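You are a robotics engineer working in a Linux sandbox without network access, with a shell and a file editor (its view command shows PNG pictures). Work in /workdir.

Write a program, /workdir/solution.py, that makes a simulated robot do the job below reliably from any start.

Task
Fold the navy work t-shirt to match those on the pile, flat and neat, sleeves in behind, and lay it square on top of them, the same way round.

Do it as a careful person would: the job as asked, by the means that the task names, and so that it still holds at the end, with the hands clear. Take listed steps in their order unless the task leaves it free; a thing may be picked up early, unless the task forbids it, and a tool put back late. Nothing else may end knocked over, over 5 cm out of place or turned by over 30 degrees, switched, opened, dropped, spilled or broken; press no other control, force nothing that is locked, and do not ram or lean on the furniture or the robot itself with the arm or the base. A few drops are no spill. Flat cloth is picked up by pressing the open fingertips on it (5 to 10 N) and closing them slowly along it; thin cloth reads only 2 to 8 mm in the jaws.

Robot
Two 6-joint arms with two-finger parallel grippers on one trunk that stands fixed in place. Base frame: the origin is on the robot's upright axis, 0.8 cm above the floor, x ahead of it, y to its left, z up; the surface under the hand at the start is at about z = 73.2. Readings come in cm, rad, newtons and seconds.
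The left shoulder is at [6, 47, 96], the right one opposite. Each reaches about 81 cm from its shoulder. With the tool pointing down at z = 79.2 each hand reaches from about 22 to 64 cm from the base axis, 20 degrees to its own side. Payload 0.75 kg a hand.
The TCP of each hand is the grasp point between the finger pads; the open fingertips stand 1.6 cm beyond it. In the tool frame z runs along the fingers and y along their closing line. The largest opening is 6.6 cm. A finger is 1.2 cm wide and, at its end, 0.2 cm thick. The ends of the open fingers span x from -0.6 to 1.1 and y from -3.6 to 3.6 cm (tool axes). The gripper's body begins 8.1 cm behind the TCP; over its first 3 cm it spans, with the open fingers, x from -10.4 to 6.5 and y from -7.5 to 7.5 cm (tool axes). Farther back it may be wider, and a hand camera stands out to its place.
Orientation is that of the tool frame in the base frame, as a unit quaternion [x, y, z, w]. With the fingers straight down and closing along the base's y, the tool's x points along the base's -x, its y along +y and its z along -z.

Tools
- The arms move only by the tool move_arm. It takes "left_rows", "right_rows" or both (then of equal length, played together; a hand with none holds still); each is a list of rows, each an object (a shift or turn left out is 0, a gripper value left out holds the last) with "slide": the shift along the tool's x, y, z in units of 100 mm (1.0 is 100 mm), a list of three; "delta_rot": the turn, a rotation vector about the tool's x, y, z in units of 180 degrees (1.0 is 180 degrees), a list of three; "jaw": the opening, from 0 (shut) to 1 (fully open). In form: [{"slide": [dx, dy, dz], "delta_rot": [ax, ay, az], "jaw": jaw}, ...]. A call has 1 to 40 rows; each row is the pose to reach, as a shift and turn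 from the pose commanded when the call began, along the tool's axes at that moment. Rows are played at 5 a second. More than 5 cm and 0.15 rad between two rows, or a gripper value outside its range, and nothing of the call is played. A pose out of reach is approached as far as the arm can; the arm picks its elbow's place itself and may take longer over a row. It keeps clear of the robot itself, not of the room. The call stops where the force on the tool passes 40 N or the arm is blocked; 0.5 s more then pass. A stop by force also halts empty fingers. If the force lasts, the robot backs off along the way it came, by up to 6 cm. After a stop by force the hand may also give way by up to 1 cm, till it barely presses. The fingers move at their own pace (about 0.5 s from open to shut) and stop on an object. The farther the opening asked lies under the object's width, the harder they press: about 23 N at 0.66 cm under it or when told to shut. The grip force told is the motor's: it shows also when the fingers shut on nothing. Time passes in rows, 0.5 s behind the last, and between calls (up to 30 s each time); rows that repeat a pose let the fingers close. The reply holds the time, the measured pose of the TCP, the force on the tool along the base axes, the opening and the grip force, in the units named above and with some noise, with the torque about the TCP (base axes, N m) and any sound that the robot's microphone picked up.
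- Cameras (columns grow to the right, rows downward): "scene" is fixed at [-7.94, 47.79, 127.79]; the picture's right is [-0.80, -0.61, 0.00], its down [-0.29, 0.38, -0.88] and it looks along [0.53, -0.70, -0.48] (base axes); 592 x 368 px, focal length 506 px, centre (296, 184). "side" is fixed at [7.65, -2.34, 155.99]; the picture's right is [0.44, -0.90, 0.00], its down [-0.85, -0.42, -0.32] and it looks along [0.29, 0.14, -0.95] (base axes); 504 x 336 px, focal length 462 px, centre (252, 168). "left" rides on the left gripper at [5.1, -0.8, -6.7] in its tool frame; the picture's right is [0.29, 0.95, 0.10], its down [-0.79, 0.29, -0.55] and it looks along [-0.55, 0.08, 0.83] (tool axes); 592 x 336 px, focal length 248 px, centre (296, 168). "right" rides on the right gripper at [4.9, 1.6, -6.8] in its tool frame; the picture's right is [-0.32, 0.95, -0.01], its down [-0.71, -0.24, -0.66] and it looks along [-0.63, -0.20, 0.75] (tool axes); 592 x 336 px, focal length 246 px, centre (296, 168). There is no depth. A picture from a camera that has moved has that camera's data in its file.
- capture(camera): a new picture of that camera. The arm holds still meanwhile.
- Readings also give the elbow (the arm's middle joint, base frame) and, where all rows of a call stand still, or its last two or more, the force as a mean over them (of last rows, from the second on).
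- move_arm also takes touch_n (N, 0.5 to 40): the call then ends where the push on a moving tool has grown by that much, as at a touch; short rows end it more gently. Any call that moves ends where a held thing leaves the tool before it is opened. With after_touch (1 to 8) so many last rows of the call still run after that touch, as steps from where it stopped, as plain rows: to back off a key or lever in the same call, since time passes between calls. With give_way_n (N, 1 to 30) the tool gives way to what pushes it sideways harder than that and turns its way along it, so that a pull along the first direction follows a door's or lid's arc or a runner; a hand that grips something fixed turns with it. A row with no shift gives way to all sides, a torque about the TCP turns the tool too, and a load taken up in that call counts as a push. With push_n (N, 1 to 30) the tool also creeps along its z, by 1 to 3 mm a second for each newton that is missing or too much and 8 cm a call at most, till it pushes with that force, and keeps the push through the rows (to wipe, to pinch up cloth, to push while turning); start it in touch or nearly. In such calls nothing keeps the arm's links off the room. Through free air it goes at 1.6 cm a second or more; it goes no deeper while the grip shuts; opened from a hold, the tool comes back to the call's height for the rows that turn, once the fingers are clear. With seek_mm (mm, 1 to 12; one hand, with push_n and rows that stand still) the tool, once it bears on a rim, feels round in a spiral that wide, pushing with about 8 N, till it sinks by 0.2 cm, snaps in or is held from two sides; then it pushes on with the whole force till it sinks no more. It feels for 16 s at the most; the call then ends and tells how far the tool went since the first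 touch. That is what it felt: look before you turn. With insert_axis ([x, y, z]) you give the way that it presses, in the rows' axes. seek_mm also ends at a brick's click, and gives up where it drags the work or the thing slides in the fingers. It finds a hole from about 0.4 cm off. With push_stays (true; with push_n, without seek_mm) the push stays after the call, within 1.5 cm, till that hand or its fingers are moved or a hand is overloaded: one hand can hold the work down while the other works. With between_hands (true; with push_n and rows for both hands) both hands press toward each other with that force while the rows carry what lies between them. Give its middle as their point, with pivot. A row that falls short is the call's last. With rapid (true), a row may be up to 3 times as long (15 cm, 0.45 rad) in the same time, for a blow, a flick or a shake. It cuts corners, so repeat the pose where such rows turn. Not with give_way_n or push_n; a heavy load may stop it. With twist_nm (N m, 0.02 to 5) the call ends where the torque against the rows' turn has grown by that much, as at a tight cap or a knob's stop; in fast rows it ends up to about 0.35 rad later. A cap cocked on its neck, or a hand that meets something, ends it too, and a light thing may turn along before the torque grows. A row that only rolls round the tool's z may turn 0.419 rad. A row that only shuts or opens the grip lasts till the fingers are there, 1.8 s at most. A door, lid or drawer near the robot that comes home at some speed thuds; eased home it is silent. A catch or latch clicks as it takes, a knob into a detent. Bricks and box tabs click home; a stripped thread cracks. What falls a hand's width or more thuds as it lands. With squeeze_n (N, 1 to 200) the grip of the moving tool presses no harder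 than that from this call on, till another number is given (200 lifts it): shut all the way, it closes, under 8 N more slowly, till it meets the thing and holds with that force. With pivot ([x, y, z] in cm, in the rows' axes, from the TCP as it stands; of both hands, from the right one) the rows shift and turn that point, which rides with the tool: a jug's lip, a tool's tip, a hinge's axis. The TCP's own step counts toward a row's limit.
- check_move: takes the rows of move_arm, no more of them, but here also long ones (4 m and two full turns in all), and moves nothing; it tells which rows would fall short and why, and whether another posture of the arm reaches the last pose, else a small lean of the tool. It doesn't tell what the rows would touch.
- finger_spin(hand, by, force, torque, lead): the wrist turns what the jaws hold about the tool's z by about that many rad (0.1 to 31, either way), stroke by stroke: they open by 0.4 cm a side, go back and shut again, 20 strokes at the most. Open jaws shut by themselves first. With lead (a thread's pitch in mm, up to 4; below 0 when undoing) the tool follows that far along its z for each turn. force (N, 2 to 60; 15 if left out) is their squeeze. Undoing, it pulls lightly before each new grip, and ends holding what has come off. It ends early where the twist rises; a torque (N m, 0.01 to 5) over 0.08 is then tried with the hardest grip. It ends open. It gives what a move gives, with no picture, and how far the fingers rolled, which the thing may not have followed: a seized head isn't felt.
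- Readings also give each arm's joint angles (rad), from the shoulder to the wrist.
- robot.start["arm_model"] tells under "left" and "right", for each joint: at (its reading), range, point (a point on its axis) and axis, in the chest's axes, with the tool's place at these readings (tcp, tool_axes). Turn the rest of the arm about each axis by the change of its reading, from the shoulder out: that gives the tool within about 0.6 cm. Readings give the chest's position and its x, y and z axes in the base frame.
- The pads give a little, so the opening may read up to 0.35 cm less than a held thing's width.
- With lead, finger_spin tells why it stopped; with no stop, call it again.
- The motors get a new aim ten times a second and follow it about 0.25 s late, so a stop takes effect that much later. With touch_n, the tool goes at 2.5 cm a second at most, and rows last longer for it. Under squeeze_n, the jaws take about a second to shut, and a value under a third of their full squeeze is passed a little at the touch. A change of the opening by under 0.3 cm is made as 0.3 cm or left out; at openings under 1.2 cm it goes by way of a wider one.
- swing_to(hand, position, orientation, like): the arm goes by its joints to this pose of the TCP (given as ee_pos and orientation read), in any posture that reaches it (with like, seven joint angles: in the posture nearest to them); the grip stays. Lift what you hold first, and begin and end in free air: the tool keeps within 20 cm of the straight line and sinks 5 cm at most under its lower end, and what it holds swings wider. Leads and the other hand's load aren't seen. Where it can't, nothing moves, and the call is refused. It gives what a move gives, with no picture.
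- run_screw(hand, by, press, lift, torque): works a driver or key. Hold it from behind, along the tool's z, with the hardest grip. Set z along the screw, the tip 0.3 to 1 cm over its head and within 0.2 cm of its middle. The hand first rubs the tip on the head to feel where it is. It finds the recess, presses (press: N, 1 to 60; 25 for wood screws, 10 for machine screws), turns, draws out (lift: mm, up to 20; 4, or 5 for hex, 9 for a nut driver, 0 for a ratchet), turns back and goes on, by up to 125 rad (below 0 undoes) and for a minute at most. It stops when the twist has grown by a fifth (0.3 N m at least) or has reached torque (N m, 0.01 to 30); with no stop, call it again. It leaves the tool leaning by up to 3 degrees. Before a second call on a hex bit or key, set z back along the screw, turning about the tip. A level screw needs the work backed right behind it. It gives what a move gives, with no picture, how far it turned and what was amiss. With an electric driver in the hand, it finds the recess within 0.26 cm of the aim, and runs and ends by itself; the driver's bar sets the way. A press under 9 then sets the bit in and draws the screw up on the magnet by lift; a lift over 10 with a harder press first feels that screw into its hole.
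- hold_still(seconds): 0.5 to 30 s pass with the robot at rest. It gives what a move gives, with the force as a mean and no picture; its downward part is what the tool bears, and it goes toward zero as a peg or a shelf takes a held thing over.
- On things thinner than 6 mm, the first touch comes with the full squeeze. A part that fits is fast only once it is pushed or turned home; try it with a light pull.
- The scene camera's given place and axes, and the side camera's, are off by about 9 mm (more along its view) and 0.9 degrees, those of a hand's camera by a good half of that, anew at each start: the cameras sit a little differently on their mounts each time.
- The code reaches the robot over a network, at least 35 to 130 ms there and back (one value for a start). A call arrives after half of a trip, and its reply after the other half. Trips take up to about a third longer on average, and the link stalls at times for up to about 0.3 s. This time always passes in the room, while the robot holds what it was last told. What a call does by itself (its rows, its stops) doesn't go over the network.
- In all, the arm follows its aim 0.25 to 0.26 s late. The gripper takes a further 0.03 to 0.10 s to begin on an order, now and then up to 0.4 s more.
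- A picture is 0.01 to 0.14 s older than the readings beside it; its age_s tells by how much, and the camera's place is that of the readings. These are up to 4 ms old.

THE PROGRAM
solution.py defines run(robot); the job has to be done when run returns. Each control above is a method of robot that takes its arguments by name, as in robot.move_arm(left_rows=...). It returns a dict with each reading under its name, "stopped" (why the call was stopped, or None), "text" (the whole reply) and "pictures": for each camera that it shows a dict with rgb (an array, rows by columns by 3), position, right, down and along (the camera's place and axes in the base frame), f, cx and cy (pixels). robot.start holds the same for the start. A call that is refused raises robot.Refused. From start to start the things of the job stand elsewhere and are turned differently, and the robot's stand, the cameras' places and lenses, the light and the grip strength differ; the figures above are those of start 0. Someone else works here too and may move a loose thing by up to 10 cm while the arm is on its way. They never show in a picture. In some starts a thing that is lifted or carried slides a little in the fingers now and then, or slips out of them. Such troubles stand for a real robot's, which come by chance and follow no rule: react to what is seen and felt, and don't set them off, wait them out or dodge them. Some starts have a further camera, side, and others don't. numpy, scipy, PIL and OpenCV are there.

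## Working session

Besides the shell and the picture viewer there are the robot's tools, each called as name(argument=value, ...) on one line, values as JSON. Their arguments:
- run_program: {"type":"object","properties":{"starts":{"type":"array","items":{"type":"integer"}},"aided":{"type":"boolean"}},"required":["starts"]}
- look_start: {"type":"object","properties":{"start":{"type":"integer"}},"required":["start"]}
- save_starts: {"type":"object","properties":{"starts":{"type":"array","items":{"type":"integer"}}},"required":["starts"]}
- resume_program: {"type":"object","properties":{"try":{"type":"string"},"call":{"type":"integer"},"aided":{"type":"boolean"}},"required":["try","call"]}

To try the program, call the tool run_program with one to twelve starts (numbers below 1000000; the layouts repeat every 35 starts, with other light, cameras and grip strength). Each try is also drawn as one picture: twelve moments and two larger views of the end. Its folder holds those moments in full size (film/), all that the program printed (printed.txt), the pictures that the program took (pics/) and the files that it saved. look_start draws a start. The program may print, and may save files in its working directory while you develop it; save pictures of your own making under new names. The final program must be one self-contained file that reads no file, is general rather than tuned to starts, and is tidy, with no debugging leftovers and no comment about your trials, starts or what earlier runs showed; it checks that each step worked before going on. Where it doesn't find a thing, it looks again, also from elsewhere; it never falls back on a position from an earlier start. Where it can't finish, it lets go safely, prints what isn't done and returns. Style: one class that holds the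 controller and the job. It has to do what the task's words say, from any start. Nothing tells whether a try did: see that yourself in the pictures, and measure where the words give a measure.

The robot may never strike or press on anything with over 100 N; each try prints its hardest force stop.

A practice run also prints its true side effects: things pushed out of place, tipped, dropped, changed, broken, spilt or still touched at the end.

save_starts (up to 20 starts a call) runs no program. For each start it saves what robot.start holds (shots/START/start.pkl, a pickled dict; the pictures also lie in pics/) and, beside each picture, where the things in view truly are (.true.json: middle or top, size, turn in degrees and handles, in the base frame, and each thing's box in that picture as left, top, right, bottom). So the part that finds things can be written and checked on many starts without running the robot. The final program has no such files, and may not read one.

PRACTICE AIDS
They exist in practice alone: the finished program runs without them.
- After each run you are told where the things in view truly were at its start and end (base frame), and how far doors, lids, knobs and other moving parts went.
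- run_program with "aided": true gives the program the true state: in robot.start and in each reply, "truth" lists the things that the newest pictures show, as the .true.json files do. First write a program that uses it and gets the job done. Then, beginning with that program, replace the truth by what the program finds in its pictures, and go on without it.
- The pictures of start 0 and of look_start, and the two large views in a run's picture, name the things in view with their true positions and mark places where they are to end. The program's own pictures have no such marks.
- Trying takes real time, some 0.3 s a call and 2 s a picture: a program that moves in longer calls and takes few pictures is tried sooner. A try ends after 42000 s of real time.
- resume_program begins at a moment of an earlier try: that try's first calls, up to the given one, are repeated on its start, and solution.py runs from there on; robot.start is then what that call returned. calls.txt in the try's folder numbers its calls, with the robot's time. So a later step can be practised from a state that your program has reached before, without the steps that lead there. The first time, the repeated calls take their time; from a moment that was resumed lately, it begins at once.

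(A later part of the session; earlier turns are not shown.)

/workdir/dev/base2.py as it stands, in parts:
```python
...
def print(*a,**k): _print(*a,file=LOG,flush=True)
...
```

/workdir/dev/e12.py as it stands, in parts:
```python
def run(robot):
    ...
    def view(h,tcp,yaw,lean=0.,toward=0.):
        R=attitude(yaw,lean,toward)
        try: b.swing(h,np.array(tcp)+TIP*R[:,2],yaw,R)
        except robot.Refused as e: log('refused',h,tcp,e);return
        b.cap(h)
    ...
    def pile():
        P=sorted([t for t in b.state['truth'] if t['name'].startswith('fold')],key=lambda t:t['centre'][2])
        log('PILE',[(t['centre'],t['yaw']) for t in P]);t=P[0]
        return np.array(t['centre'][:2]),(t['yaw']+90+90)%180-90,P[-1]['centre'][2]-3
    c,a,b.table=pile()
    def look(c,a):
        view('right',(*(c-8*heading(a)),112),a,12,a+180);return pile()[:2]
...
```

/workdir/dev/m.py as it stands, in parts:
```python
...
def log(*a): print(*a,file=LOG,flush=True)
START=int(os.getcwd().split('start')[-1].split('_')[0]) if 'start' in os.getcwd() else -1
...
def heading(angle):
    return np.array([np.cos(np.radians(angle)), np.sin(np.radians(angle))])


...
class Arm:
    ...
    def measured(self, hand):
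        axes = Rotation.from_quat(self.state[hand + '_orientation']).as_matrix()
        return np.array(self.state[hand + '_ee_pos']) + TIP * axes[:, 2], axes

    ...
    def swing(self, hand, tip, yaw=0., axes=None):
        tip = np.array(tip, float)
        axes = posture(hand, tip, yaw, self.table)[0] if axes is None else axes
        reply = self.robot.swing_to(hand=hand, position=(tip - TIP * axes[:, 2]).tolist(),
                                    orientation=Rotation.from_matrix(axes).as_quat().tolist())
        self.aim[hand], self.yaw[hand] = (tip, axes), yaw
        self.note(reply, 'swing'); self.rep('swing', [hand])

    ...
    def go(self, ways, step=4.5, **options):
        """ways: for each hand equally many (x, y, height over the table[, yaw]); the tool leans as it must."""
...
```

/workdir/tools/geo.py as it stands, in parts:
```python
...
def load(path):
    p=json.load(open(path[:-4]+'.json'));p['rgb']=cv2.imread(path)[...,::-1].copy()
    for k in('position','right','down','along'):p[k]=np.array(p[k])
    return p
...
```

View /workdir/runs/016_start8/film.png

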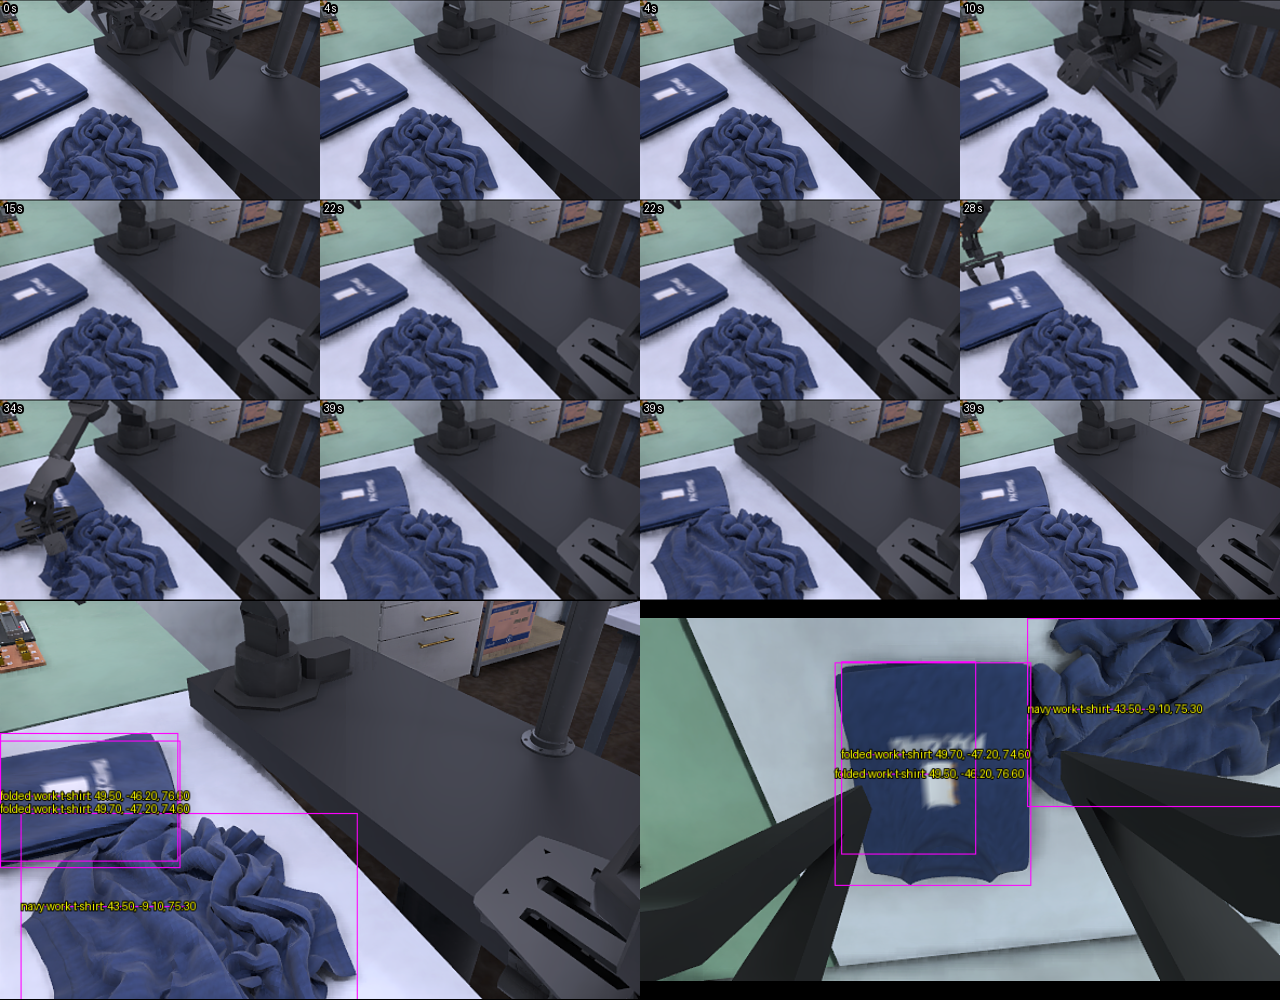

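```bash
cd /workdir
python3 - <<'E'
s=open('dev/e12.py').read()
i=s.index('    def look(c,a):')
s=s[:i]+'''    def look():
        view('right',(36,-38,108),0,12,180);return pile()[:2]
    def drag(c,a,pa,pb,d,op):
        p=c+pa*heading(a)+pb*heading(a+90);log('DRAG',pa,pb,d,op,p)
        b.swing('right',np.r_[p,b.table+10],0);b.go({'right':[(*p,6)]},jaw=op,hold=2);b.go({'right':[(*p,4.0)]},step=1);log('BEG',b.measured('right')[0],b.state['right_force'])
        b.go({'right':[(*(p+d),4.0)]},step=2);log('END',b.measured('right')[0],b.state['right_force']);b.go({'right':[(*(p+d),12)]})
    k=START%12
    try:
        pa,pb,d=[(10,10,(-6,6)),(12,0,(0,7)),(0,11,(-8,2)),(0,0,(-6,6)),(12,10,(-8,0)),(-12,0,(-2,7))][k%6]
        drag(c,a,pa,pb,np.array(d),(0,0.6)[k//6]);c,a=look()
        drag(c,a,pa,-pb,-np.array(d),(0,0.6)[k//6]);c,a=look()
    except (RuntimeError,robot.Refused) as e: log('FAIL',e)
'''
open('dev/e13.py','w').write(s)
E
cat dev/m.py dev/e13.py > solution.py
```

```text
(no output)
```

run_program(starts=[12,13,14,15,16,17,18,19,20,21,22,23], aided=true)

```text
start 12: the program ran to its end; ended at 38 s after 44 calls; force stops 0; side effects: none; picture: runs/017_start12/film.png
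truly, at the start (base frame, cm): navy work t-shirt middle [46.3, 5.7, 76.5], its own corners (two of the hem, then the upper outer ends) [[37.0, -11.6, 74.9], [28.3, 16.7, 75.2], [47.8, 29.9, 75.2], [53.0, -12.2, 77.2]], the middle of its top edge [58.4, 12.3, 75.6], 32% lying open; folded work t-shirt middle [51.3, -41.2, 77.7], turned -65.0 degrees
truly, at the end (base frame, cm): navy work t-shirt middle [46.3, 5.7, 76.5], its own corners (two of the hem, then the upper outer ends) [[37.0, -11.6, 74.9], [28.3, 16.7, 75.2], [47.8, 29.9, 75.2], [53.0, -12.2, 77.2]], the middle of its top edge [58.4, 12.3, 75.6], 32% lying open; folded work t-shirt middle [55.1, -39.8, 77.7], turned -60.0 degrees; folded work t-shirt middle [55.6, -41.2, 75.7], turned -63.0 degrees; punch comb middle [49.7, 69.0, 78.3], turned -86.0 degrees

start 13: the program ran to its end; ended at 39 s after 44 calls; force stops 0; side effects: none; picture: runs/017_start13/film.png
truly, at the start (base frame, cm): navy work t-shirt middle [49.2, 9.0, 75.6], its own corners (two of the hem, then the upper outer ends) [[35.7, -5.3, 74.1], [34.6, 24.4, 74.3], [56.9, 32.0, 74.3], [51.0, -10.0, 76.3]], the middle of its top edge [62.5, 12.3, 74.7], 32% lying open
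truly, at the end (base frame, cm): navy work t-shirt middle [49.2, 9.0, 75.6], its own corners (two of the hem, then the upper outer ends) [[35.7, -5.3, 74.1], [34.6, 24.4, 74.3], [56.9, 32.0, 74.3], [51.0, -10.0, 76.3]], the middle of its top edge [62.5, 12.3, 74.7], 32% lying open; folded work t-shirt middle [59.9, -35.2, 76.8], turned -98.0 degrees; folded work t-shirt middle [59.3, -38.1, 74.8], turned -109.0 degrees

start 14: the program crashed; ended at 21 s after 30 calls; force stops 0; side effects: none; picture: runs/017_start14/film.png
truly, at the start (base frame, cm): navy work t-shirt middle [37.9, -23.6, 76.4], its own corners (two of the hem, then the upper outer ends) [[19.4, -17.1, 74.8], [46.0, -4.0, 75.1], [62.1, -21.2, 75.1], [21.3, -33.0, 77.1]], the middle of its top edge [46.3, -34.4, 75.5], 32% lying open; folded work t-shirt middle [11.1, -58.8, 77.4], turned -131.0 degrees; folded work t-shirt middle [11.4, -59.0, 75.5], turned -134.0 degrees
truly, at the end (base frame, cm): navy work t-shirt middle [37.9, -23.6, 76.4], its own corners (two of the hem, then the upper outer ends) [[19.4, -17.1, 74.8], [46.0, -4.0, 75.1], [62.1, -21.2, 75.1], [21.3, -33.0, 77.1]], the middle of its top edge [46.3, -34.4, 75.5], 32% lying open
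Traceback (most recent call last):
  File "solution.py", line 232, in run
    c,a,b.table=pile()
                ~~~~^^
  File "solution.py", line 230, in pile
    log('PILE',[(t['centre'],t['yaw']) for t in P]);t=P[0]
                                                      ~^^^
IndexError: list index out of range

start 15: the program ran to its end; ended at 41 s after 44 calls; force stops 0; side effects: none; picture: runs/017_start15/film.png
truly, at the start (base frame, cm): navy work t-shirt middle [44.0, 1.8, 76.3], its own corners (two of the hem, then the upper outer ends) [[30.9, -12.8, 74.7], [29.1, 16.8, 75.0], [51.2, 25.0, 75.0], [46.3, -17.2, 77.0]], the middle of its top edge [57.3, 5.3, 75.4], 32% lying open
truly, at the end (base frame, cm): navy work t-shirt middle [44.0, 1.8, 76.3], its own corners (two of the hem, then the upper outer ends) [[30.9, -12.8, 74.7], [29.1, 16.8, 75.0], [51.2, 25.0, 75.0], [46.3, -17.2, 77.0]], the middle of its top edge [57.3, 5.3, 75.4], 32% lying open; folded work t-shirt middle [52.1, -41.0, 77.5], turned -93.0 degrees; folded work t-shirt middle [52.5, -42.2, 75.4], turned -96.0 degrees; punch comb middle [49.0, 69.9, 78.1], turned -86.0 degrees

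start 16: the program ran to its end; ended at 38 s after 44 calls; force stops 0; side effects: none; picture: runs/017_start16/film.png
truly, at the start (base frame, cm): navy work t-shirt middle [41.8, 6.7, 75.4], its own corners (two of the hem, then the upper outer ends) [[31.0, -9.8, 73.8], [24.8, 19.3, 74.1], [45.4, 30.7, 74.1], [46.9, -11.7, 76.1]], the middle of its top edge [54.3, 12.2, 74.5], 32% lying open; punch comb middle [47.3, 72.1, 77.2], turned -91.0 degrees; folded work t-shirt middle [40.6, -34.7, 76.6], turned -85.0 degrees; folded work t-shirt middle [41.1, -34.8, 74.6], turned -87.0 degrees
truly, at the end (base frame, cm): navy work t-shirt middle [41.8, 6.7, 75.4], its own corners (two of the hem, then the upper outer ends) [[31.0, -9.8, 73.8], [24.8, 19.3, 74.1], [45.4, 30.7, 74.1], [46.9, -11.7, 76.1]], the middle of its top edge [54.3, 12.2, 74.5], 32% lying open; folded work t-shirt middle [42.5, -38.8, 76.6], turned -64.0 degrees; folded work t-shirt middle [42.9, -40.2, 74.6], turned -67.0 degrees; punch comb middle [47.3, 72.1, 77.2], turned -91.0 degrees

start 17: the program ran to its end; ended at 38 s after 44 calls; force stops 0; side effects: none; picture: runs/017_start17/film.png
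truly, at the start (base frame, cm): navy work t-shirt middle [47.4, 21.2, 75.8], its own corners (two of the hem, then the upper outer ends) [[34.6, 6.3, 74.3], [32.1, 35.9, 74.5], [54.0, 44.6, 74.5], [50.1, 2.3, 76.5]], the middle of its top edge [60.5, 25.1, 74.9], 32% lying open
truly, at the end (base frame, cm): navy work t-shirt middle [47.4, 21.2, 75.8], its own corners (two of the hem, then the upper outer ends) [[34.6, 6.3, 74.3], [32.1, 35.9, 74.5], [54.0, 44.6, 74.5], [50.1, 2.3, 76.5]], the middle of its top edge [60.5, 25.1, 74.9], 32% lying open; folded work t-shirt middle [54.0, -31.5, 77.0], turned -90.0 degrees; folded work t-shirt middle [54.6, -32.9, 75.0], turned -92.0 degrees

start 18: the program ran to its end; ended at 38 s after 44 calls; force stops 0; side effects: none; picture: runs/017_start18/film.png
truly, at the start (base frame, cm): navy work t-shirt middle [40.7, 5.9, 76.1], its own corners (two of the hem, then the upper outer ends) [[26.6, -7.8, 74.6], [26.7, 21.9, 74.8], [49.3, 28.6, 74.8], [41.7, -13.1, 76.8]], the middle of its top edge [54.1, 8.6, 75.2], 32% lying open
truly, at the end (base frame, cm): navy work t-shirt middle [40.7, 5.9, 76.1], its own corners (two of the hem, then the upper outer ends) [[26.6, -7.8, 74.6], [26.7, 21.9, 74.8], [49.3, 28.6, 74.8], [41.7, -13.1, 76.8]], the middle of its top edge [54.1, 8.6, 75.2], 32% lying open; folded work t-shirt middle [49.2, -46.6, 77.3], turned -82.0 degrees; folded work t-shirt middle [49.7, -46.5, 75.3], turned -85.0 degrees

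start 19: the program ran to its end; ended at 36 s after 44 calls; force stops 0; side effects: none; picture: runs/017_start19/film.png
truly, at the start (base frame, cm): navy work t-shirt middle [51.8, 5.5, 76.4], its own corners (two of the hem, then the upper outer ends) [[35.4, -5.4, 74.8], [41.1, 23.7, 75.1], [64.5, 26.1, 75.1], [49.3, -13.4, 77.1]], the middle of its top edge [65.5, 5.6, 75.5], 32% lying open
truly, at the end (base frame, cm): navy work t-shirt middle [51.8, 5.5, 76.4], its own corners (two of the hem, then the upper outer ends) [[35.4, -5.4, 74.8], [41.1, 23.7, 75.1], [64.5, 26.1, 75.1], [49.3, -13.4, 77.1]], the middle of its top edge [65.5, 5.6, 75.5], 32% lying open; folded work t-shirt middle [48.8, -42.2, 77.6], turned -104.0 degrees; folded work t-shirt middle [49.0, -43.3, 75.6], turned -107.0 degrees

start 20: the program ran to its end; ended at 40 s after 44 calls; force stops 0; side effects: none; picture: runs/017_start20/film.png
truly, at the start (base frame, cm): navy work t-shirt middle [48.2, 4.3, 75.6], its own corners (two of the hem, then the upper outer ends) [[35.4, -10.6, 74.1], [32.9, 19.0, 74.4], [54.9, 27.7, 74.4], [50.9, -14.5, 76.3]], the middle of its top edge [61.3, 8.2, 74.8], 32% lying open
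truly, at the end (base frame, cm): navy work t-shirt middle [48.2, 4.3, 75.6], its own corners (two of the hem, then the upper outer ends) [[35.4, -10.6, 74.1], [32.9, 19.0, 74.4], [54.9, 27.7, 74.4], [50.9, -14.5, 76.3]], the middle of its top edge [61.3, 8.2, 74.8], 32% lying open; folded work t-shirt middle [56.2, -37.5, 76.9], turned -83.0 degrees; folded work t-shirt middle [56.7, -37.7, 74.8], turned -85.0 degrees

start 21: the program ran to its end; ended at 38 s after 44 calls; force stops 0; side effects: none; picture: runs/017_start21/film.png
truly, at the start (base frame, cm): navy work t-shirt middle [36.2, -8.9, 74.9], its own corners (two of the hem, then the upper outer ends) [[23.5, -23.9, 73.4], [20.9, 5.7, 73.6], [42.7, 14.5, 73.6], [39.0, -27.8, 75.6]], the middle of its top edge [49.3, -5.0, 74.0], 32% lying open; folded work t-shirt middle [50.0, -52.6, 76.1], turned -96.0 degrees
truly, at the end (base frame, cm): navy work t-shirt middle [36.2, -8.9, 74.9], its own corners (two of the hem, then the upper outer ends) [[23.5, -23.9, 73.4], [20.9, 5.7, 73.6], [42.7, 14.5, 73.6], [39.0, -27.8, 75.6]], the middle of its top edge [49.3, -5.0, 74.0], 32% lying open; punch comb middle [49.0, 58.1, 76.7], turned -91.0 degrees; folded work t-shirt middle [49.9, -52.4, 76.1], turned -96.0 degrees; folded work t-shirt middle [50.3, -53.9, 74.1], turned -99.0 degrees; punch comb middle [49.2, 67.7, 76.8], turned -91.0 degrees

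start 22: the program ran to its end; ended at 37 s after 44 calls; force stops 0; side effects: none; picture: runs/017_start22/film.png
truly, at the start (base frame, cm): navy work t-shirt middle [41.8, 15.9, 75.2], its own corners (two of the hem, then the upper outer ends) [[32.9, -1.6, 73.7], [23.5, 26.5, 73.9], [42.7, 40.2, 73.9], [48.9, -1.8, 75.9]], the middle of its top edge [53.7, 22.8, 74.3], 32% lying open
truly, at the end (base frame, cm): navy work t-shirt middle [41.8, 15.9, 75.2], its own corners (two of the hem, then the upper outer ends) [[32.9, -1.6, 73.7], [23.5, 26.5, 73.9], [42.7, 40.2, 73.9], [48.9, -1.8, 75.9]], the middle of its top edge [53.7, 22.8, 74.3], 32% lying open; folded work t-shirt middle [44.8, -35.1, 76.4], turned -75.0 degrees; folded work t-shirt middle [45.2, -35.2, 74.4], turned -78.0 degrees

start 23: the program ran to its end; ended at 42 s after 44 calls; force stops 0; side effects: none; picture: runs/017_start23/film.png
truly, at the start (base frame, cm): navy work t-shirt middle [44.5, -7.0, 76.3], its own corners (two of the hem, then the upper outer ends) [[29.7, -19.9, 74.8], [31.4, 9.7, 75.0], [54.3, 15.2, 75.0], [44.5, -26.0, 77.0]], the middle of its top edge [58.1, -5.0, 75.4], 32% lying open; folded work t-shirt middle [46.6, -46.5, 77.5], turned -108.0 degrees; folded work t-shirt middle [46.7, -47.2, 75.5], turned -111.0 degrees
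truly, at the end (base frame, cm): navy work t-shirt middle [44.5, -6.8, 76.3], its own corners (two of the hem, then the upper outer ends) [[29.9, -20.1, 74.8], [31.4, 9.7, 75.0], [54.3, 15.2, 75.0], [44.3, -25.5, 77.1]], the middle of its top edge [58.1, -5.0, 75.4], 31% lying open; folded work t-shirt middle [46.0, -46.8, 77.5], turned -107.0 degrees; folded work t-shirt middle [46.1, -47.6, 75.5], turned -110.0 degrees; punch comb middle [63.8, 57.5, 78.1], turned -96.0 degrees; punch comb middle [64.3, 62.3, 78.2], turned -96.0 degrees
```

run_program(starts=[24,25,26,27,28,29,30,31,32,33,34], aided=true)

```text
start 24: the program crashed; ended at 21 s after 30 calls; force stops 0; side effects: none; picture: runs/018_start24/film.png
truly, at the start (base frame, cm): navy work t-shirt middle [38.7, -30.5, 76.6], its own corners (two of the hem, then the upper outer ends) [[19.7, -25.6, 75.0], [45.1, -10.4, 75.3], [62.6, -26.2, 75.3], [22.9, -41.3, 77.3]], the middle of its top edge [48.0, -40.6, 75.7], 32% lying open; folded work t-shirt middle [1.0, -66.7, 77.6], turned -143.0 degrees
truly, at the end (base frame, cm): navy work t-shirt middle [38.7, -30.5, 76.6], its own corners (two of the hem, then the upper outer ends) [[19.7, -25.6, 75.0], [45.1, -10.4, 75.3], [62.6, -26.2, 75.3], [22.9, -41.3, 77.3]], the middle of its top edge [48.0, -40.6, 75.7], 32% lying open
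Traceback (most recent call last):
  File "solution.py", line 232, in run
    c,a,b.table=pile()
                ~~~~^^
  File "solution.py", line 230, in pile
    log('PILE',[(t['centre'],t['yaw']) for t in P]);t=P[0]
                                                      ~^^^
IndexError: list index out of range

start 25: the program ran to its end; ended at 37 s after 44 calls; force stops 0; side effects: none; picture: runs/018_start25/film.png
truly, at the start (base frame, cm): navy work t-shirt middle [41.9, 9.7, 76.0], its own corners (two of the hem, then the upper outer ends) [[30.7, -6.5, 74.5], [25.1, 22.6, 74.7], [46.0, 33.6, 74.7], [46.5, -8.8, 76.7]], the middle of its top edge [54.6, 14.9, 75.1], 31% lying open; folded work t-shirt middle [48.1, -34.4, 77.2], turned -81.0 degrees; folded work t-shirt middle [48.5, -34.9, 75.2], turned -83.0 degrees
truly, at the end (base frame, cm): navy work t-shirt middle [41.9, 9.7, 76.0], its own corners (two of the hem, then the upper outer ends) [[30.7, -6.5, 74.5], [25.1, 22.6, 74.7], [46.0, 33.6, 74.7], [46.5, -8.8, 76.7]], the middle of its top edge [54.6, 14.9, 75.1], 31% lying open; folded work t-shirt middle [48.0, -34.6, 77.2], turned -79.0 degrees; folded work t-shirt middle [48.3, -35.3, 75.2], turned -82.0 degrees

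start 26: the program ran to its end; ended at 38 s after 44 calls; force stops 0; side effects: none; picture: runs/018_start26/film.png
truly, at the start (base frame, cm): navy work t-shirt middle [38.3, 3.0, 75.1], its own corners (two of the hem, then the upper outer ends) [[27.3, -13.3, 73.5], [21.4, 15.8, 73.8], [42.1, 27.0, 73.8], [43.2, -15.4, 75.8]], the middle of its top edge [50.9, 8.4, 74.2], 32% lying open; folded work t-shirt middle [41.8, -41.3, 76.3], turned -89.0 degrees; folded work t-shirt middle [42.4, -42.1, 74.2], turned -92.0 degrees
truly, at the end (base frame, cm): navy work t-shirt middle [38.3, 3.0, 75.1], its own corners (two of the hem, then the upper outer ends) [[27.3, -13.3, 73.5], [21.4, 15.8, 73.8], [42.1, 27.0, 73.8], [43.2, -15.4, 75.8]], the middle of its top edge [50.9, 8.4, 74.2], 32% lying open; folded work t-shirt middle [42.2, -41.6, 76.3], turned -66.0 degrees; folded work t-shirt middle [42.5, -43.0, 74.2], turned -68.0 degrees; punch comb middle [44.8, 62.8, 76.9], turned -90.0 degrees; punch comb middle [44.8, 67.6, 77.0], turned -90.0 degrees

start 27: the program ran to its end; ended at 39 s after 44 calls; force stops 0; side effects: none; picture: runs/018_start27/film.png
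truly, at the start (base frame, cm): navy work t-shirt middle [48.2, 3.9, 76.3], its own corners (two of the hem, then the upper outer ends) [[34.8, -10.5, 74.7], [33.6, 19.2, 75.0], [55.8, 26.9, 75.0], [50.1, -15.1, 77.0]], the middle of its top edge [61.5, 7.2, 75.4], 32% lying open
truly, at the end (base frame, cm): navy work t-shirt middle [48.2, 3.9, 76.3], its own corners (two of the hem, then the upper outer ends) [[34.8, -10.5, 74.7], [33.6, 19.2, 75.0], [55.8, 26.9, 75.0], [50.1, -15.1, 77.0]], the middle of its top edge [61.5, 7.2, 75.4], 32% lying open; folded work t-shirt middle [58.3, -42.0, 77.5], turned -97.0 degrees; folded work t-shirt middle [58.7, -43.4, 75.5], turned -100.0 degrees

start 28: the program ran to its end; ended at 37 s after 44 calls; force stops 0; side effects: none; picture: runs/018_start28/film.png
truly, at the start (base frame, cm): navy work t-shirt middle [46.7, -12.2, 75.8], its own corners (two of the hem, then the upper outer ends) [[33.5, -26.8, 74.2], [31.8, 2.8, 74.5], [53.9, 11.0, 74.5], [48.9, -31.2, 76.5]], the middle of its top edge [59.9, -8.7, 74.9], 31% lying open; folded work t-shirt middle [52.9, -52.0, 77.0], turned -70.0 degrees; folded work t-shirt middle [53.2, -53.1, 74.9], turned -73.0 degrees
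truly, at the end (base frame, cm): navy work t-shirt middle [46.7, -12.2, 75.8], its own corners (two of the hem, then the upper outer ends) [[33.5, -26.8, 74.2], [31.8, 2.8, 74.5], [53.9, 11.0, 74.5], [48.9, -31.2, 76.5]], the middle of its top edge [59.9, -8.7, 74.9], 31% lying open; punch comb middle [61.0, 56.0, 77.6], turned -91.0 degrees; folded work t-shirt middle [56.7, -55.0, 77.0], turned -53.0 degrees; folded work t-shirt middle [54.4, -56.1, 74.9], turned -55.0 degrees; punch comb middle [61.1, 60.8, 77.7], turned -91.0 degrees

start 29: the program ran to its end; ended at 38 s after 44 calls; force stops 0; side effects: none; picture: runs/018_start29/film.png
truly, at the start (base frame, cm): navy work t-shirt middle [42.0, 5.8, 75.4], its own corners (two of the hem, then the upper outer ends) [[30.6, -10.1, 73.9], [25.5, 19.1, 74.1], [46.6, 29.7, 74.2], [46.4, -12.7, 76.2]], the middle of its top edge [54.8, 10.8, 74.6], 32% lying open; folded work t-shirt middle [46.9, -39.2, 76.7], turned -83.0 degrees; folded work t-shirt middle [47.3, -39.5, 74.6], turned -85.0 degrees
truly, at the end (base frame, cm): navy work t-shirt middle [42.0, 5.8, 75.4], its own corners (two of the hem, then the upper outer ends) [[30.6, -10.1, 73.9], [25.5, 19.1, 74.1], [46.6, 29.7, 74.2], [46.4, -12.7, 76.2]], the middle of its top edge [54.8, 10.8, 74.6], 32% lying open; folded work t-shirt middle [46.1, -39.4, 76.7], turned -83.0 degrees; folded work t-shirt middle [46.5, -39.8, 74.6], turned -85.0 degrees

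start 30: the program ran to its end; ended at 38 s after 44 calls; force stops 0; side effects: none; picture: runs/018_start30/film.png
truly, at the start (base frame, cm): navy work t-shirt middle [46.3, 2.4, 75.4], its own corners (two of the hem, then the upper outer ends) [[33.7, -12.7, 73.8], [30.8, 16.9, 74.1], [52.6, 25.9, 74.1], [49.2, -16.4, 76.1]], the middle of its top edge [59.4, 6.5, 74.5], 32% lying open; folded work t-shirt middle [46.8, -39.6, 76.6], turned -102.0 degrees; folded work t-shirt middle [47.0, -40.8, 74.6], turned -105.0 degrees
truly, at the end (base frame, cm): navy work t-shirt middle [46.3, 2.4, 75.4], its own corners (two of the hem, then the upper outer ends) [[33.7, -12.7, 73.8], [30.8, 16.9, 74.1], [52.6, 25.9, 74.1], [49.2, -16.4, 76.1]], the middle of its top edge [59.4, 6.5, 74.5], 32% lying open; folded work t-shirt middle [47.4, -42.3, 76.6], turned -87.0 degrees; folded work t-shirt middle [47.9, -42.4, 74.6], turned -90.0 degrees; punch comb middle [61.6, 66.3, 77.2], turned -94.0 degrees

start 31: the program ran to its end; ended at 38 s after 44 calls; force stops 0; side effects: none; picture: runs/018_start31/film.png
truly, at the start (base frame, cm): navy work t-shirt middle [40.6, 7.6, 75.2], its own corners (two of the hem, then the upper outer ends) [[30.4, -9.2, 73.7], [23.1, 19.5, 73.9], [43.2, 31.8, 73.9], [46.4, -10.5, 75.9]], the middle of its top edge [52.9, 13.6, 74.3], 32% lying open; folded work t-shirt middle [48.7, -38.0, 76.4], turned -92.0 degrees; folded work t-shirt middle [49.2, -39.1, 74.4], turned -95.0 degrees
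truly, at the end (base frame, cm): navy work t-shirt middle [40.6, 7.6, 75.2], its own corners (two of the hem, then the upper outer ends) [[30.4, -9.2, 73.7], [23.1, 19.5, 73.9], [43.2, 31.8, 73.9], [46.4, -10.5, 75.9]], the middle of its top edge [52.9, 13.6, 74.3], 32% lying open; folded work t-shirt middle [48.3, -38.8, 76.4], turned -90.0 degrees; folded work t-shirt middle [48.9, -39.6, 74.4], turned -93.0 degrees; punch comb middle [51.8, 65.9, 77.0], turned -90.0 degrees; punch comb middle [51.8, 70.7, 77.1], turned -90.0 degrees

start 32: the program ran to its end; ended at 37 s after 44 calls; force stops 0; side effects: none; picture: runs/018_start32/film.png
truly, at the start (base frame, cm): navy work t-shirt middle [40.2, -5.1, 75.6], its own corners (two of the hem, then the upper outer ends) [[26.6, -19.3, 74.1], [25.7, 10.3, 74.3], [48.1, 17.8, 74.3], [41.9, -24.1, 76.3]], the middle of its top edge [53.5, -2.0, 74.7], 32% lying open; folded work t-shirt middle [56.4, -49.3, 76.8], turned -75.0 degrees
truly, at the end (base frame, cm): navy work t-shirt middle [40.2, -5.1, 75.6], its own corners (two of the hem, then the upper outer ends) [[26.6, -19.3, 74.1], [25.7, 10.3, 74.3], [48.1, 17.8, 74.3], [41.9, -24.1, 76.3]], the middle of its top edge [53.5, -2.0, 74.7], 32% lying open; folded work t-shirt middle [58.1, -49.4, 76.8], turned -54.0 degrees; folded work t-shirt middle [58.4, -50.6, 74.8], turned -56.0 degrees

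start 33: the program ran to its end; ended at 37 s after 44 calls; force stops 0; side effects: none; picture: runs/018_start33/film.png
truly, at the start (base frame, cm): navy work t-shirt middle [38.8, 17.9, 75.5], its own corners (two of the hem, then the upper outer ends) [[24.2, 4.7, 74.0], [25.4, 34.3, 74.2], [48.3, 40.2, 74.2], [39.0, -1.2, 76.2]], the middle of its top edge [52.3, 20.0, 74.6], 32% lying open; folded work t-shirt middle [48.7, -32.6, 76.7], turned -79.0 degrees; folded work t-shirt middle [49.2, -32.4, 74.7], turned -82.0 degrees
truly, at the end (base frame, cm): navy work t-shirt middle [38.8, 17.9, 75.5], its own corners (two of the hem, then the upper outer ends) [[24.2, 4.7, 74.0], [25.4, 34.3, 74.2], [48.3, 40.2, 74.2], [39.0, -1.2, 76.2]], the middle of its top edge [52.3, 20.0, 74.6], 32% lying open; folded work t-shirt middle [48.5, -31.9, 76.7], turned -79.0 degrees; folded work t-shirt middle [49.0, -31.8, 74.7], turned -82.0 degrees

start 34: the program ran to its end; ended at 41 s after 44 calls; force stops 0; side effects: none; picture: runs/018_start34/film.png
truly, at the start (base frame, cm): navy work t-shirt middle [43.3, 19.7, 75.7], its own corners (two of the hem, then the upper outer ends) [[28.3, 7.0, 74.1], [30.5, 36.6, 74.4], [53.5, 41.7, 74.4], [43.0, 0.7, 76.4]], the middle of its top edge [56.9, 21.5, 74.8], 31% lying open
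truly, at the end (base frame, cm): navy work t-shirt middle [43.3, 19.7, 75.7], its own corners (two of the hem, then the upper outer ends) [[28.3, 7.0, 74.1], [30.5, 36.6, 74.4], [53.5, 41.7, 74.4], [43.0, 0.7, 76.4]], the middle of its top edge [56.9, 21.5, 74.8], 31% lying open; folded work t-shirt middle [55.9, -37.3, 76.9], turned -73.0 degrees; folded work t-shirt middle [56.3, -37.8, 74.9], turned -75.0 degrees
```

```bash
cd /workdir; cat > tools/drag.py <<'E'
import re,glob,numpy as np,ast
np.set_printoptions(precision=1,suppress=True)
def sim(c,a,p,d,C):
    c=np.array(c,float);r=np.array(p)-c
    for _ in range(20):
        v=np.array(d)/20;w=(r[0]*v[1]-r[1]*v[0])/(C*C+r@r);n=np.array([[np.cos(w),-np.sin(w)],[np.sin(w),np.cos(w)]])@r
        c=c+r+v-n;r=n;a+=np.degrees(w)
    return c,a
for f in sorted(glob.glob('runs/01[78]_*/log.txt')):
    L=[l for l in open(f) if l[:3] in('PIL','DRA','BEG','END')]
    if len(L)<9:continue
    o=f[14:16]
    for k in(0,4):
        P0,P1=[ast.literal_eval(L[j][5:])[-1] for j in(k,k+4)];n=lambda l:np.array(re.findall(r'-?[\d.]+',l),float)
        b,e=n(L[k+2]),n(L[k+3]);c0,c1=np.array(P0[0][:2]),np.array(P1[0][:2]);da=P1[1]-P0[1];w=np.radians(da)
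        d=c1+np.array([[np.cos(w),-np.sin(w)],[np.sin(w),np.cos(w)]])@(b[:2]-c0)-b[:2]
        o+=f" | {n(L[k+1])[[0,1,4]]} hand {e[:2]-b[:2]} pt {d} da {da:.0f} m {[round(sim(c0,0,b[:2],d,C)[1]) for C in(10,15,20)]} Fz {b[5]:.0f},{e[5]:.0f}"
    print(o)
E
python3 tools/drag.py
```

```text
12 | [10. 10.  0.] hand [-5.1  4.8] pt [-5.6  5.2] da 14 m [19, 13, 9] Fz 6,8 | [ 10. -10.   0.] hand [ 6.  -4.6] pt [ 5.7 -4.8] da -9 m [-8, -6, -4] Fz 7,7
13 | [12.  0.  0.] hand [0.5 5.2] pt [0.1 5.5] da 9 m [15, 10, 7] Fz 8,8 | [12.  0.  0.] hand [ 0.1 -5.4] pt [-0.  -6.4] da -12 m [-15, -11, -8] Fz 10,8
15 | [0. 0. 0.] hand [-5.5  5.1] pt [-5.5  5.1] da -1 m [-3, -1, -1] Fz 4,5 | [0. 0. 0.] hand [ 5.4 -5.4] pt [ 5.4 -5. ] da 1 m [3, 1, 1] Fz 2,4
16 | [12. 10.  0.] hand [-7.4 -0.1] pt [-7.7 -0.1] da 14 m [14, 10, 7] Fz 4,6 | [ 12. -10.   0.] hand [7.4 0.3] pt [7.4 0.5] da 7 m [8, 6, 5] Fz 6,5
17 | [-12.   0.   0.] hand [-2.1  6.4] pt [-1.7  5.5] da -11 m [-16, -10, -7] Fz 2,5 | [-12.   0.   0.] hand [ 1.7 -6. ] pt [ 1.7 -5.6] da 8 m [16, 10, 7] Fz 4,5
18 | [10.  10.   0.6] hand [-5.2  4.9] pt [-5.5  5.2] da 6 m [20, 14, 10] Fz 6,8 | [ 10.  -10.    0.6] hand [ 5.9 -5. ] pt [ 6. -5.] da 1 m [0, 0, 0] Fz 5,7
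19 | [12.   0.   0.6] hand [0.2 5.4] pt [0.6 5.9] da 11 m [16, 11, 7] Fz 9,6 | [12.   0.   0.6] hand [ 0.1 -5.2] pt [-0.8 -6. ] da -11 m [-17, -11, -8] Fz 8,9
20 | [ 0.  11.   0.6] hand [-7.2  1.2] pt [-6.9  1.6] da 12 m [20, 13, 8] Fz 4,6 | [  0.  -11.    0.6] hand [ 7.5 -1.7] pt [ 7.6 -1.6] da 10 m [21, 14, 10] Fz 3,7
21 | [0.  0.  0.6] hand [-5.6  5.4] pt [-5.8  5.4] da -2 m [-4, -2, -1] Fz 4,6 | [0.  0.  0.6] hand [ 5.7 -5.3] pt [ 5.7 -5.2] da 2 m [3, 1, 1] Fz 5,9
22 | [12.  10.   0.6] hand [-7.1 -0.5] pt [-7.7 -0.3] da 5 m [11, 7, 5] Fz 7,8 | [ 12.  -10.    0.6] hand [7.5 0.3] pt [6.9 0.4] da 14 m [11, 9, 7] Fz 3,9
23 | [-12.    0.    0.6] hand [-1.8  6.4] pt [-2.1  5.3] da -8 m [-11, -8, -5] Fz 3,4 | [-12.    0.    0.6] hand [ 1.4 -6.6] pt [ 1.3 -5.8] da 9 m [14, 9, 6] Fz 2,4
25 | [12.  0.  0.] hand [0.4 6. ] pt [0.3 6.2] da 13 m [17, 11, 8] Fz 5,7 | [12.  0.  0.] hand [-0.3 -5.1] pt [-0.6 -5.9] da -11 m [-17, -11, -7] Fz 7,8
26 | [ 0. 11.  0.] hand [-7.6  1.9] pt [-7.4  2. ] da 13 m [20, 13, 8] Fz 1,2 | [  0. -11.   0.] hand [ 7.6 -1.8] pt [ 7.4 -1.7] da 10 m [18, 12, 8] Fz 6,8
27 | [0. 0. 0.] hand [-5.4  5. ] pt [-5.7  5.1] da 2 m [-4, -2, -1] Fz 4,6 | [0. 0. 0.] hand [ 5.6 -5.3] pt [ 5.5 -5.2] da 0 m [3, 1, 1] Fz 4,7
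28 | [12. 10.  0.] hand [-7.5 -0.3] pt [-7.9 -0.4] da 17 m [18, 13, 9] Fz 5,6 | [ 12. -10.   0.] hand [ 7.8 -0.6] pt [ 7.8 -0.6] da 0 m [1, 1, 1] Fz 7,9
29 | [-12.   0.   0.] hand [-2.4  6.6] pt [-1.6  4.3] da -9 m [-12, -8, -6] Fz 4,4 | [-12.   0.   0.] hand [ 1.4 -6.4] pt [ 0.8 -4.5] da 9 m [13, 8, 6] Fz 6,3
30 | [10.  10.   0.6] hand [-5.2  5.1] pt [-6.2  5.2] da 13 m [21, 15, 10] Fz 4,7 | [ 10.  -10.    0.6] hand [ 5.6 -4.9] pt [ 5.6 -4.9] da 2 m [1, 1, 1] Fz 6,8
31 | [12.   0.   0.6] hand [0.1 5.7] pt [0.4 5.7] da 13 m [16, 11, 7] Fz 7,6 | [12.   0.   0.6] hand [ 0.2 -5.3] pt [-0.6 -6. ] da -11 m [-17, -11, -8] Fz 7,8
32 | [ 0.  11.   0.6] hand [-7.   1.2] pt [-6.9  1.6] da 12 m [17, 11, 8] Fz 6,6 | [  0.  -11.    0.6] hand [ 7.7 -1.8] pt [ 8.1 -1.5] da 9 m [17, 12, 8] Fz 6,8
33 | [0.  0.  0.6] hand [-5.4  5.6] pt [-5.5  5.7] da 0 m [1, 0, 0] Fz 4,7 | [0.  0.  0.6] hand [ 5.3 -4.9] pt [ 5.3 -5. ] da 0 m [-1, 0, 0] Fz 4,6
34 | [12.  10.   0.6] hand [-7.5 -0.5] pt [-8.  -0.4] da 11 m [12, 9, 6] Fz 7,6 | [ 12.  -10.    0.6] hand [7.7 0.3] pt [7.8 0.4] da 5 m [9, 7, 5] Fz 5,8
```

```bash
cd /workdir
python3 - <<'E'
import pickle,glob,numpy as np
np.set_printoptions(precision=2,suppress=True,linewidth=170)
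Q={}
for d in sorted(glob.glob('runs/01[678]_*')):
    L=pickle.load(open(d+'/log.pkl','rb'));st={};k=0
    for e in L:
        st={**st,**e[1]}
        if e[0] in('cap left','cap right') and k<14:
            Q.setdefault((k,e[0]),[]).append(st[e[0][4:]+'_joint angles']);k+=1
    s=pickle.load(open(d+'/start.pkl','rb'))
    print(d[-2:],s['left_ee_pos'],s['right_ee_pos'],s['chest position'],s['arm_model']['left']['point'][1],[(c,p['rgb'].shape[:2],round(p['f'])) for c,p in s['pictures'].items() if c in('left',)]) if d[-1] in '04' else 0
for k,v in Q.items():print(k,np.median(v,0),np.ptp(v,axis=0))
print(s['pictures']['left'].keys(), s.keys())
E
```

```text
t0 [31.59, 16.12, 108.0] [26.69, -11.14, 107.71] [-0.02, -0.0, 95.99] [6.0, 47.0, 0.0] [('left', (336, 592), 248)]
10 [32.14, 14.83, 102.56] [36.08, -21.08, 100.78] [-0.01, -0.01, 95.99] [6.0, 47.0, 0.0] [('left', (336, 592), 211)]
t4 [32.48, 13.93, 104.2] [31.65, -15.82, 106.49] [0.01, -0.01, 95.98] [6.0, 47.0, 0.0] [('left', (336, 592), 236)]
14 [18.49, 47.08, 91.04] [18.72, -46.97, 91.34] [-0.16, 0.92, 96.0] [6.13, 46.14, 0.46] [('left', (336, 592), 239)]
20 [43.0, 33.89, 101.22] [34.89, -4.15, 100.05] [-0.01, -0.01, 96.0] [6.0, 47.0, 0.0] [('left', (336, 592), 215)]
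24 [18.72, 47.01, 91.3] [18.74, -46.88, 91.35] [0.02, 1.19, 95.99] [5.98, 45.87, 0.61] [('left', (336, 592), 221)]
30 [40.31, 26.32, 100.04] [32.72, -13.27, 105.49] [0.0, 0.0, 96.0] [6.0, 47.0, 0.0] [('left', (336, 592), 249)]
34 [38.29, 31.25, 102.56] [28.25, -5.49, 104.15] [0.01, 0.01, 96.0] [6.0, 47.0, 0.0] [('left', (336, 592), 256)]
(0, 'cap left') [ 0.09 -0.33  0.    1.62  0.    1.86  0.09] [0.01 0.02 0.   0.02 0.01 0.01 0.01]
(1, 'cap right') [ 0.09 -0.33  0.    1.62  0.    1.87  0.09] [0.02 0.02 0.   0.02 0.01 0.01 0.02]
(2, 'cap left') [ 0.39 -0.07  0.    1.27  0.    1.97 -0.39] [0.01 0.01 0.   0.01 0.01 0.01 0.01]
(3, 'cap left') [ 0.44  0.22  0.    0.96  0.    1.98 -1.12] [0.01 0.01 0.   0.02 0.01 0.02 0.01]
(4, 'cap left') [ 0.73  0.47  0.    0.95 -0.2   1.91 -0.9 ] [0.01 0.01 0.   0.02 0.01 0.01 0.01]
(5, 'cap left') [0.81 0.47 0.   0.95 0.2  1.92 0.85] [0.01 0.01 0.   0.02 0.01 0.01 0.01]
(6, 'cap left') [0.77 0.86 0.   0.65 0.25 1.9  0.82] [0.   0.02 0.   0.03 0.01 0.02 0.01]
(7, 'cap left') [0.17 0.24 0.   1.18 0.05 2.   0.19] [0.   0.01 0.   0.01 0.01 0.01 0.01]
(8, 'cap right') [ 0.39 -0.07  0.    1.27  0.    1.97 -0.39] [0.01 0.01 0.   0.01 0.01 0.01 0.01]
(9, 'cap right') [ 0.44  0.22  0.    0.96  0.    1.98 -1.12] [0.01 0.01 0.   0.02 0.01 0.01 0.01]
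(10, 'cap right') [ 0.73  0.47  0.    0.95 -0.2   1.91 -0.9 ] [0.01 0.01 0.   0.01 0.01 0.01 0.01]
(11, 'cap right') [0.81 0.47 0.   0.95 0.2  1.92 0.85] [0.01 0.01 0.   0.01 0.01 0.01 0.01]
(12, 'cap right') [0.77 0.86 0.   0.65 0.25 1.9  0.82] [0.   0.02 0.   0.04 0.01 0.02 0.01]
(13, 'cap right') [0.17 0.24 0.   1.18 0.05 2.   0.19] [0.   0.01 0.   0.01 0.01 0.01 0.01]
dict_keys(['position', 'right', 'down', 'along', 'f', 'cx', 'cy', 'age_s', 'rgb']) dict_keys(['stopped', 'text', 'time_s', 'left_ee_pos', 'left_orientation', 'left_force', 'left_ft_torque', 'left_gripper_width', 'left_grip_force', 'left_joint angles', 'left_elbow', 'right_ee_pos', 'right_orientation', 'right_force', 'right_ft_torque', 'right_gripper_width', 'right_grip_force', 'right_joint angles', 'right_elbow', 'chest position', 'chest axes', 'truth', 'pictures', 'arm_model'])
```

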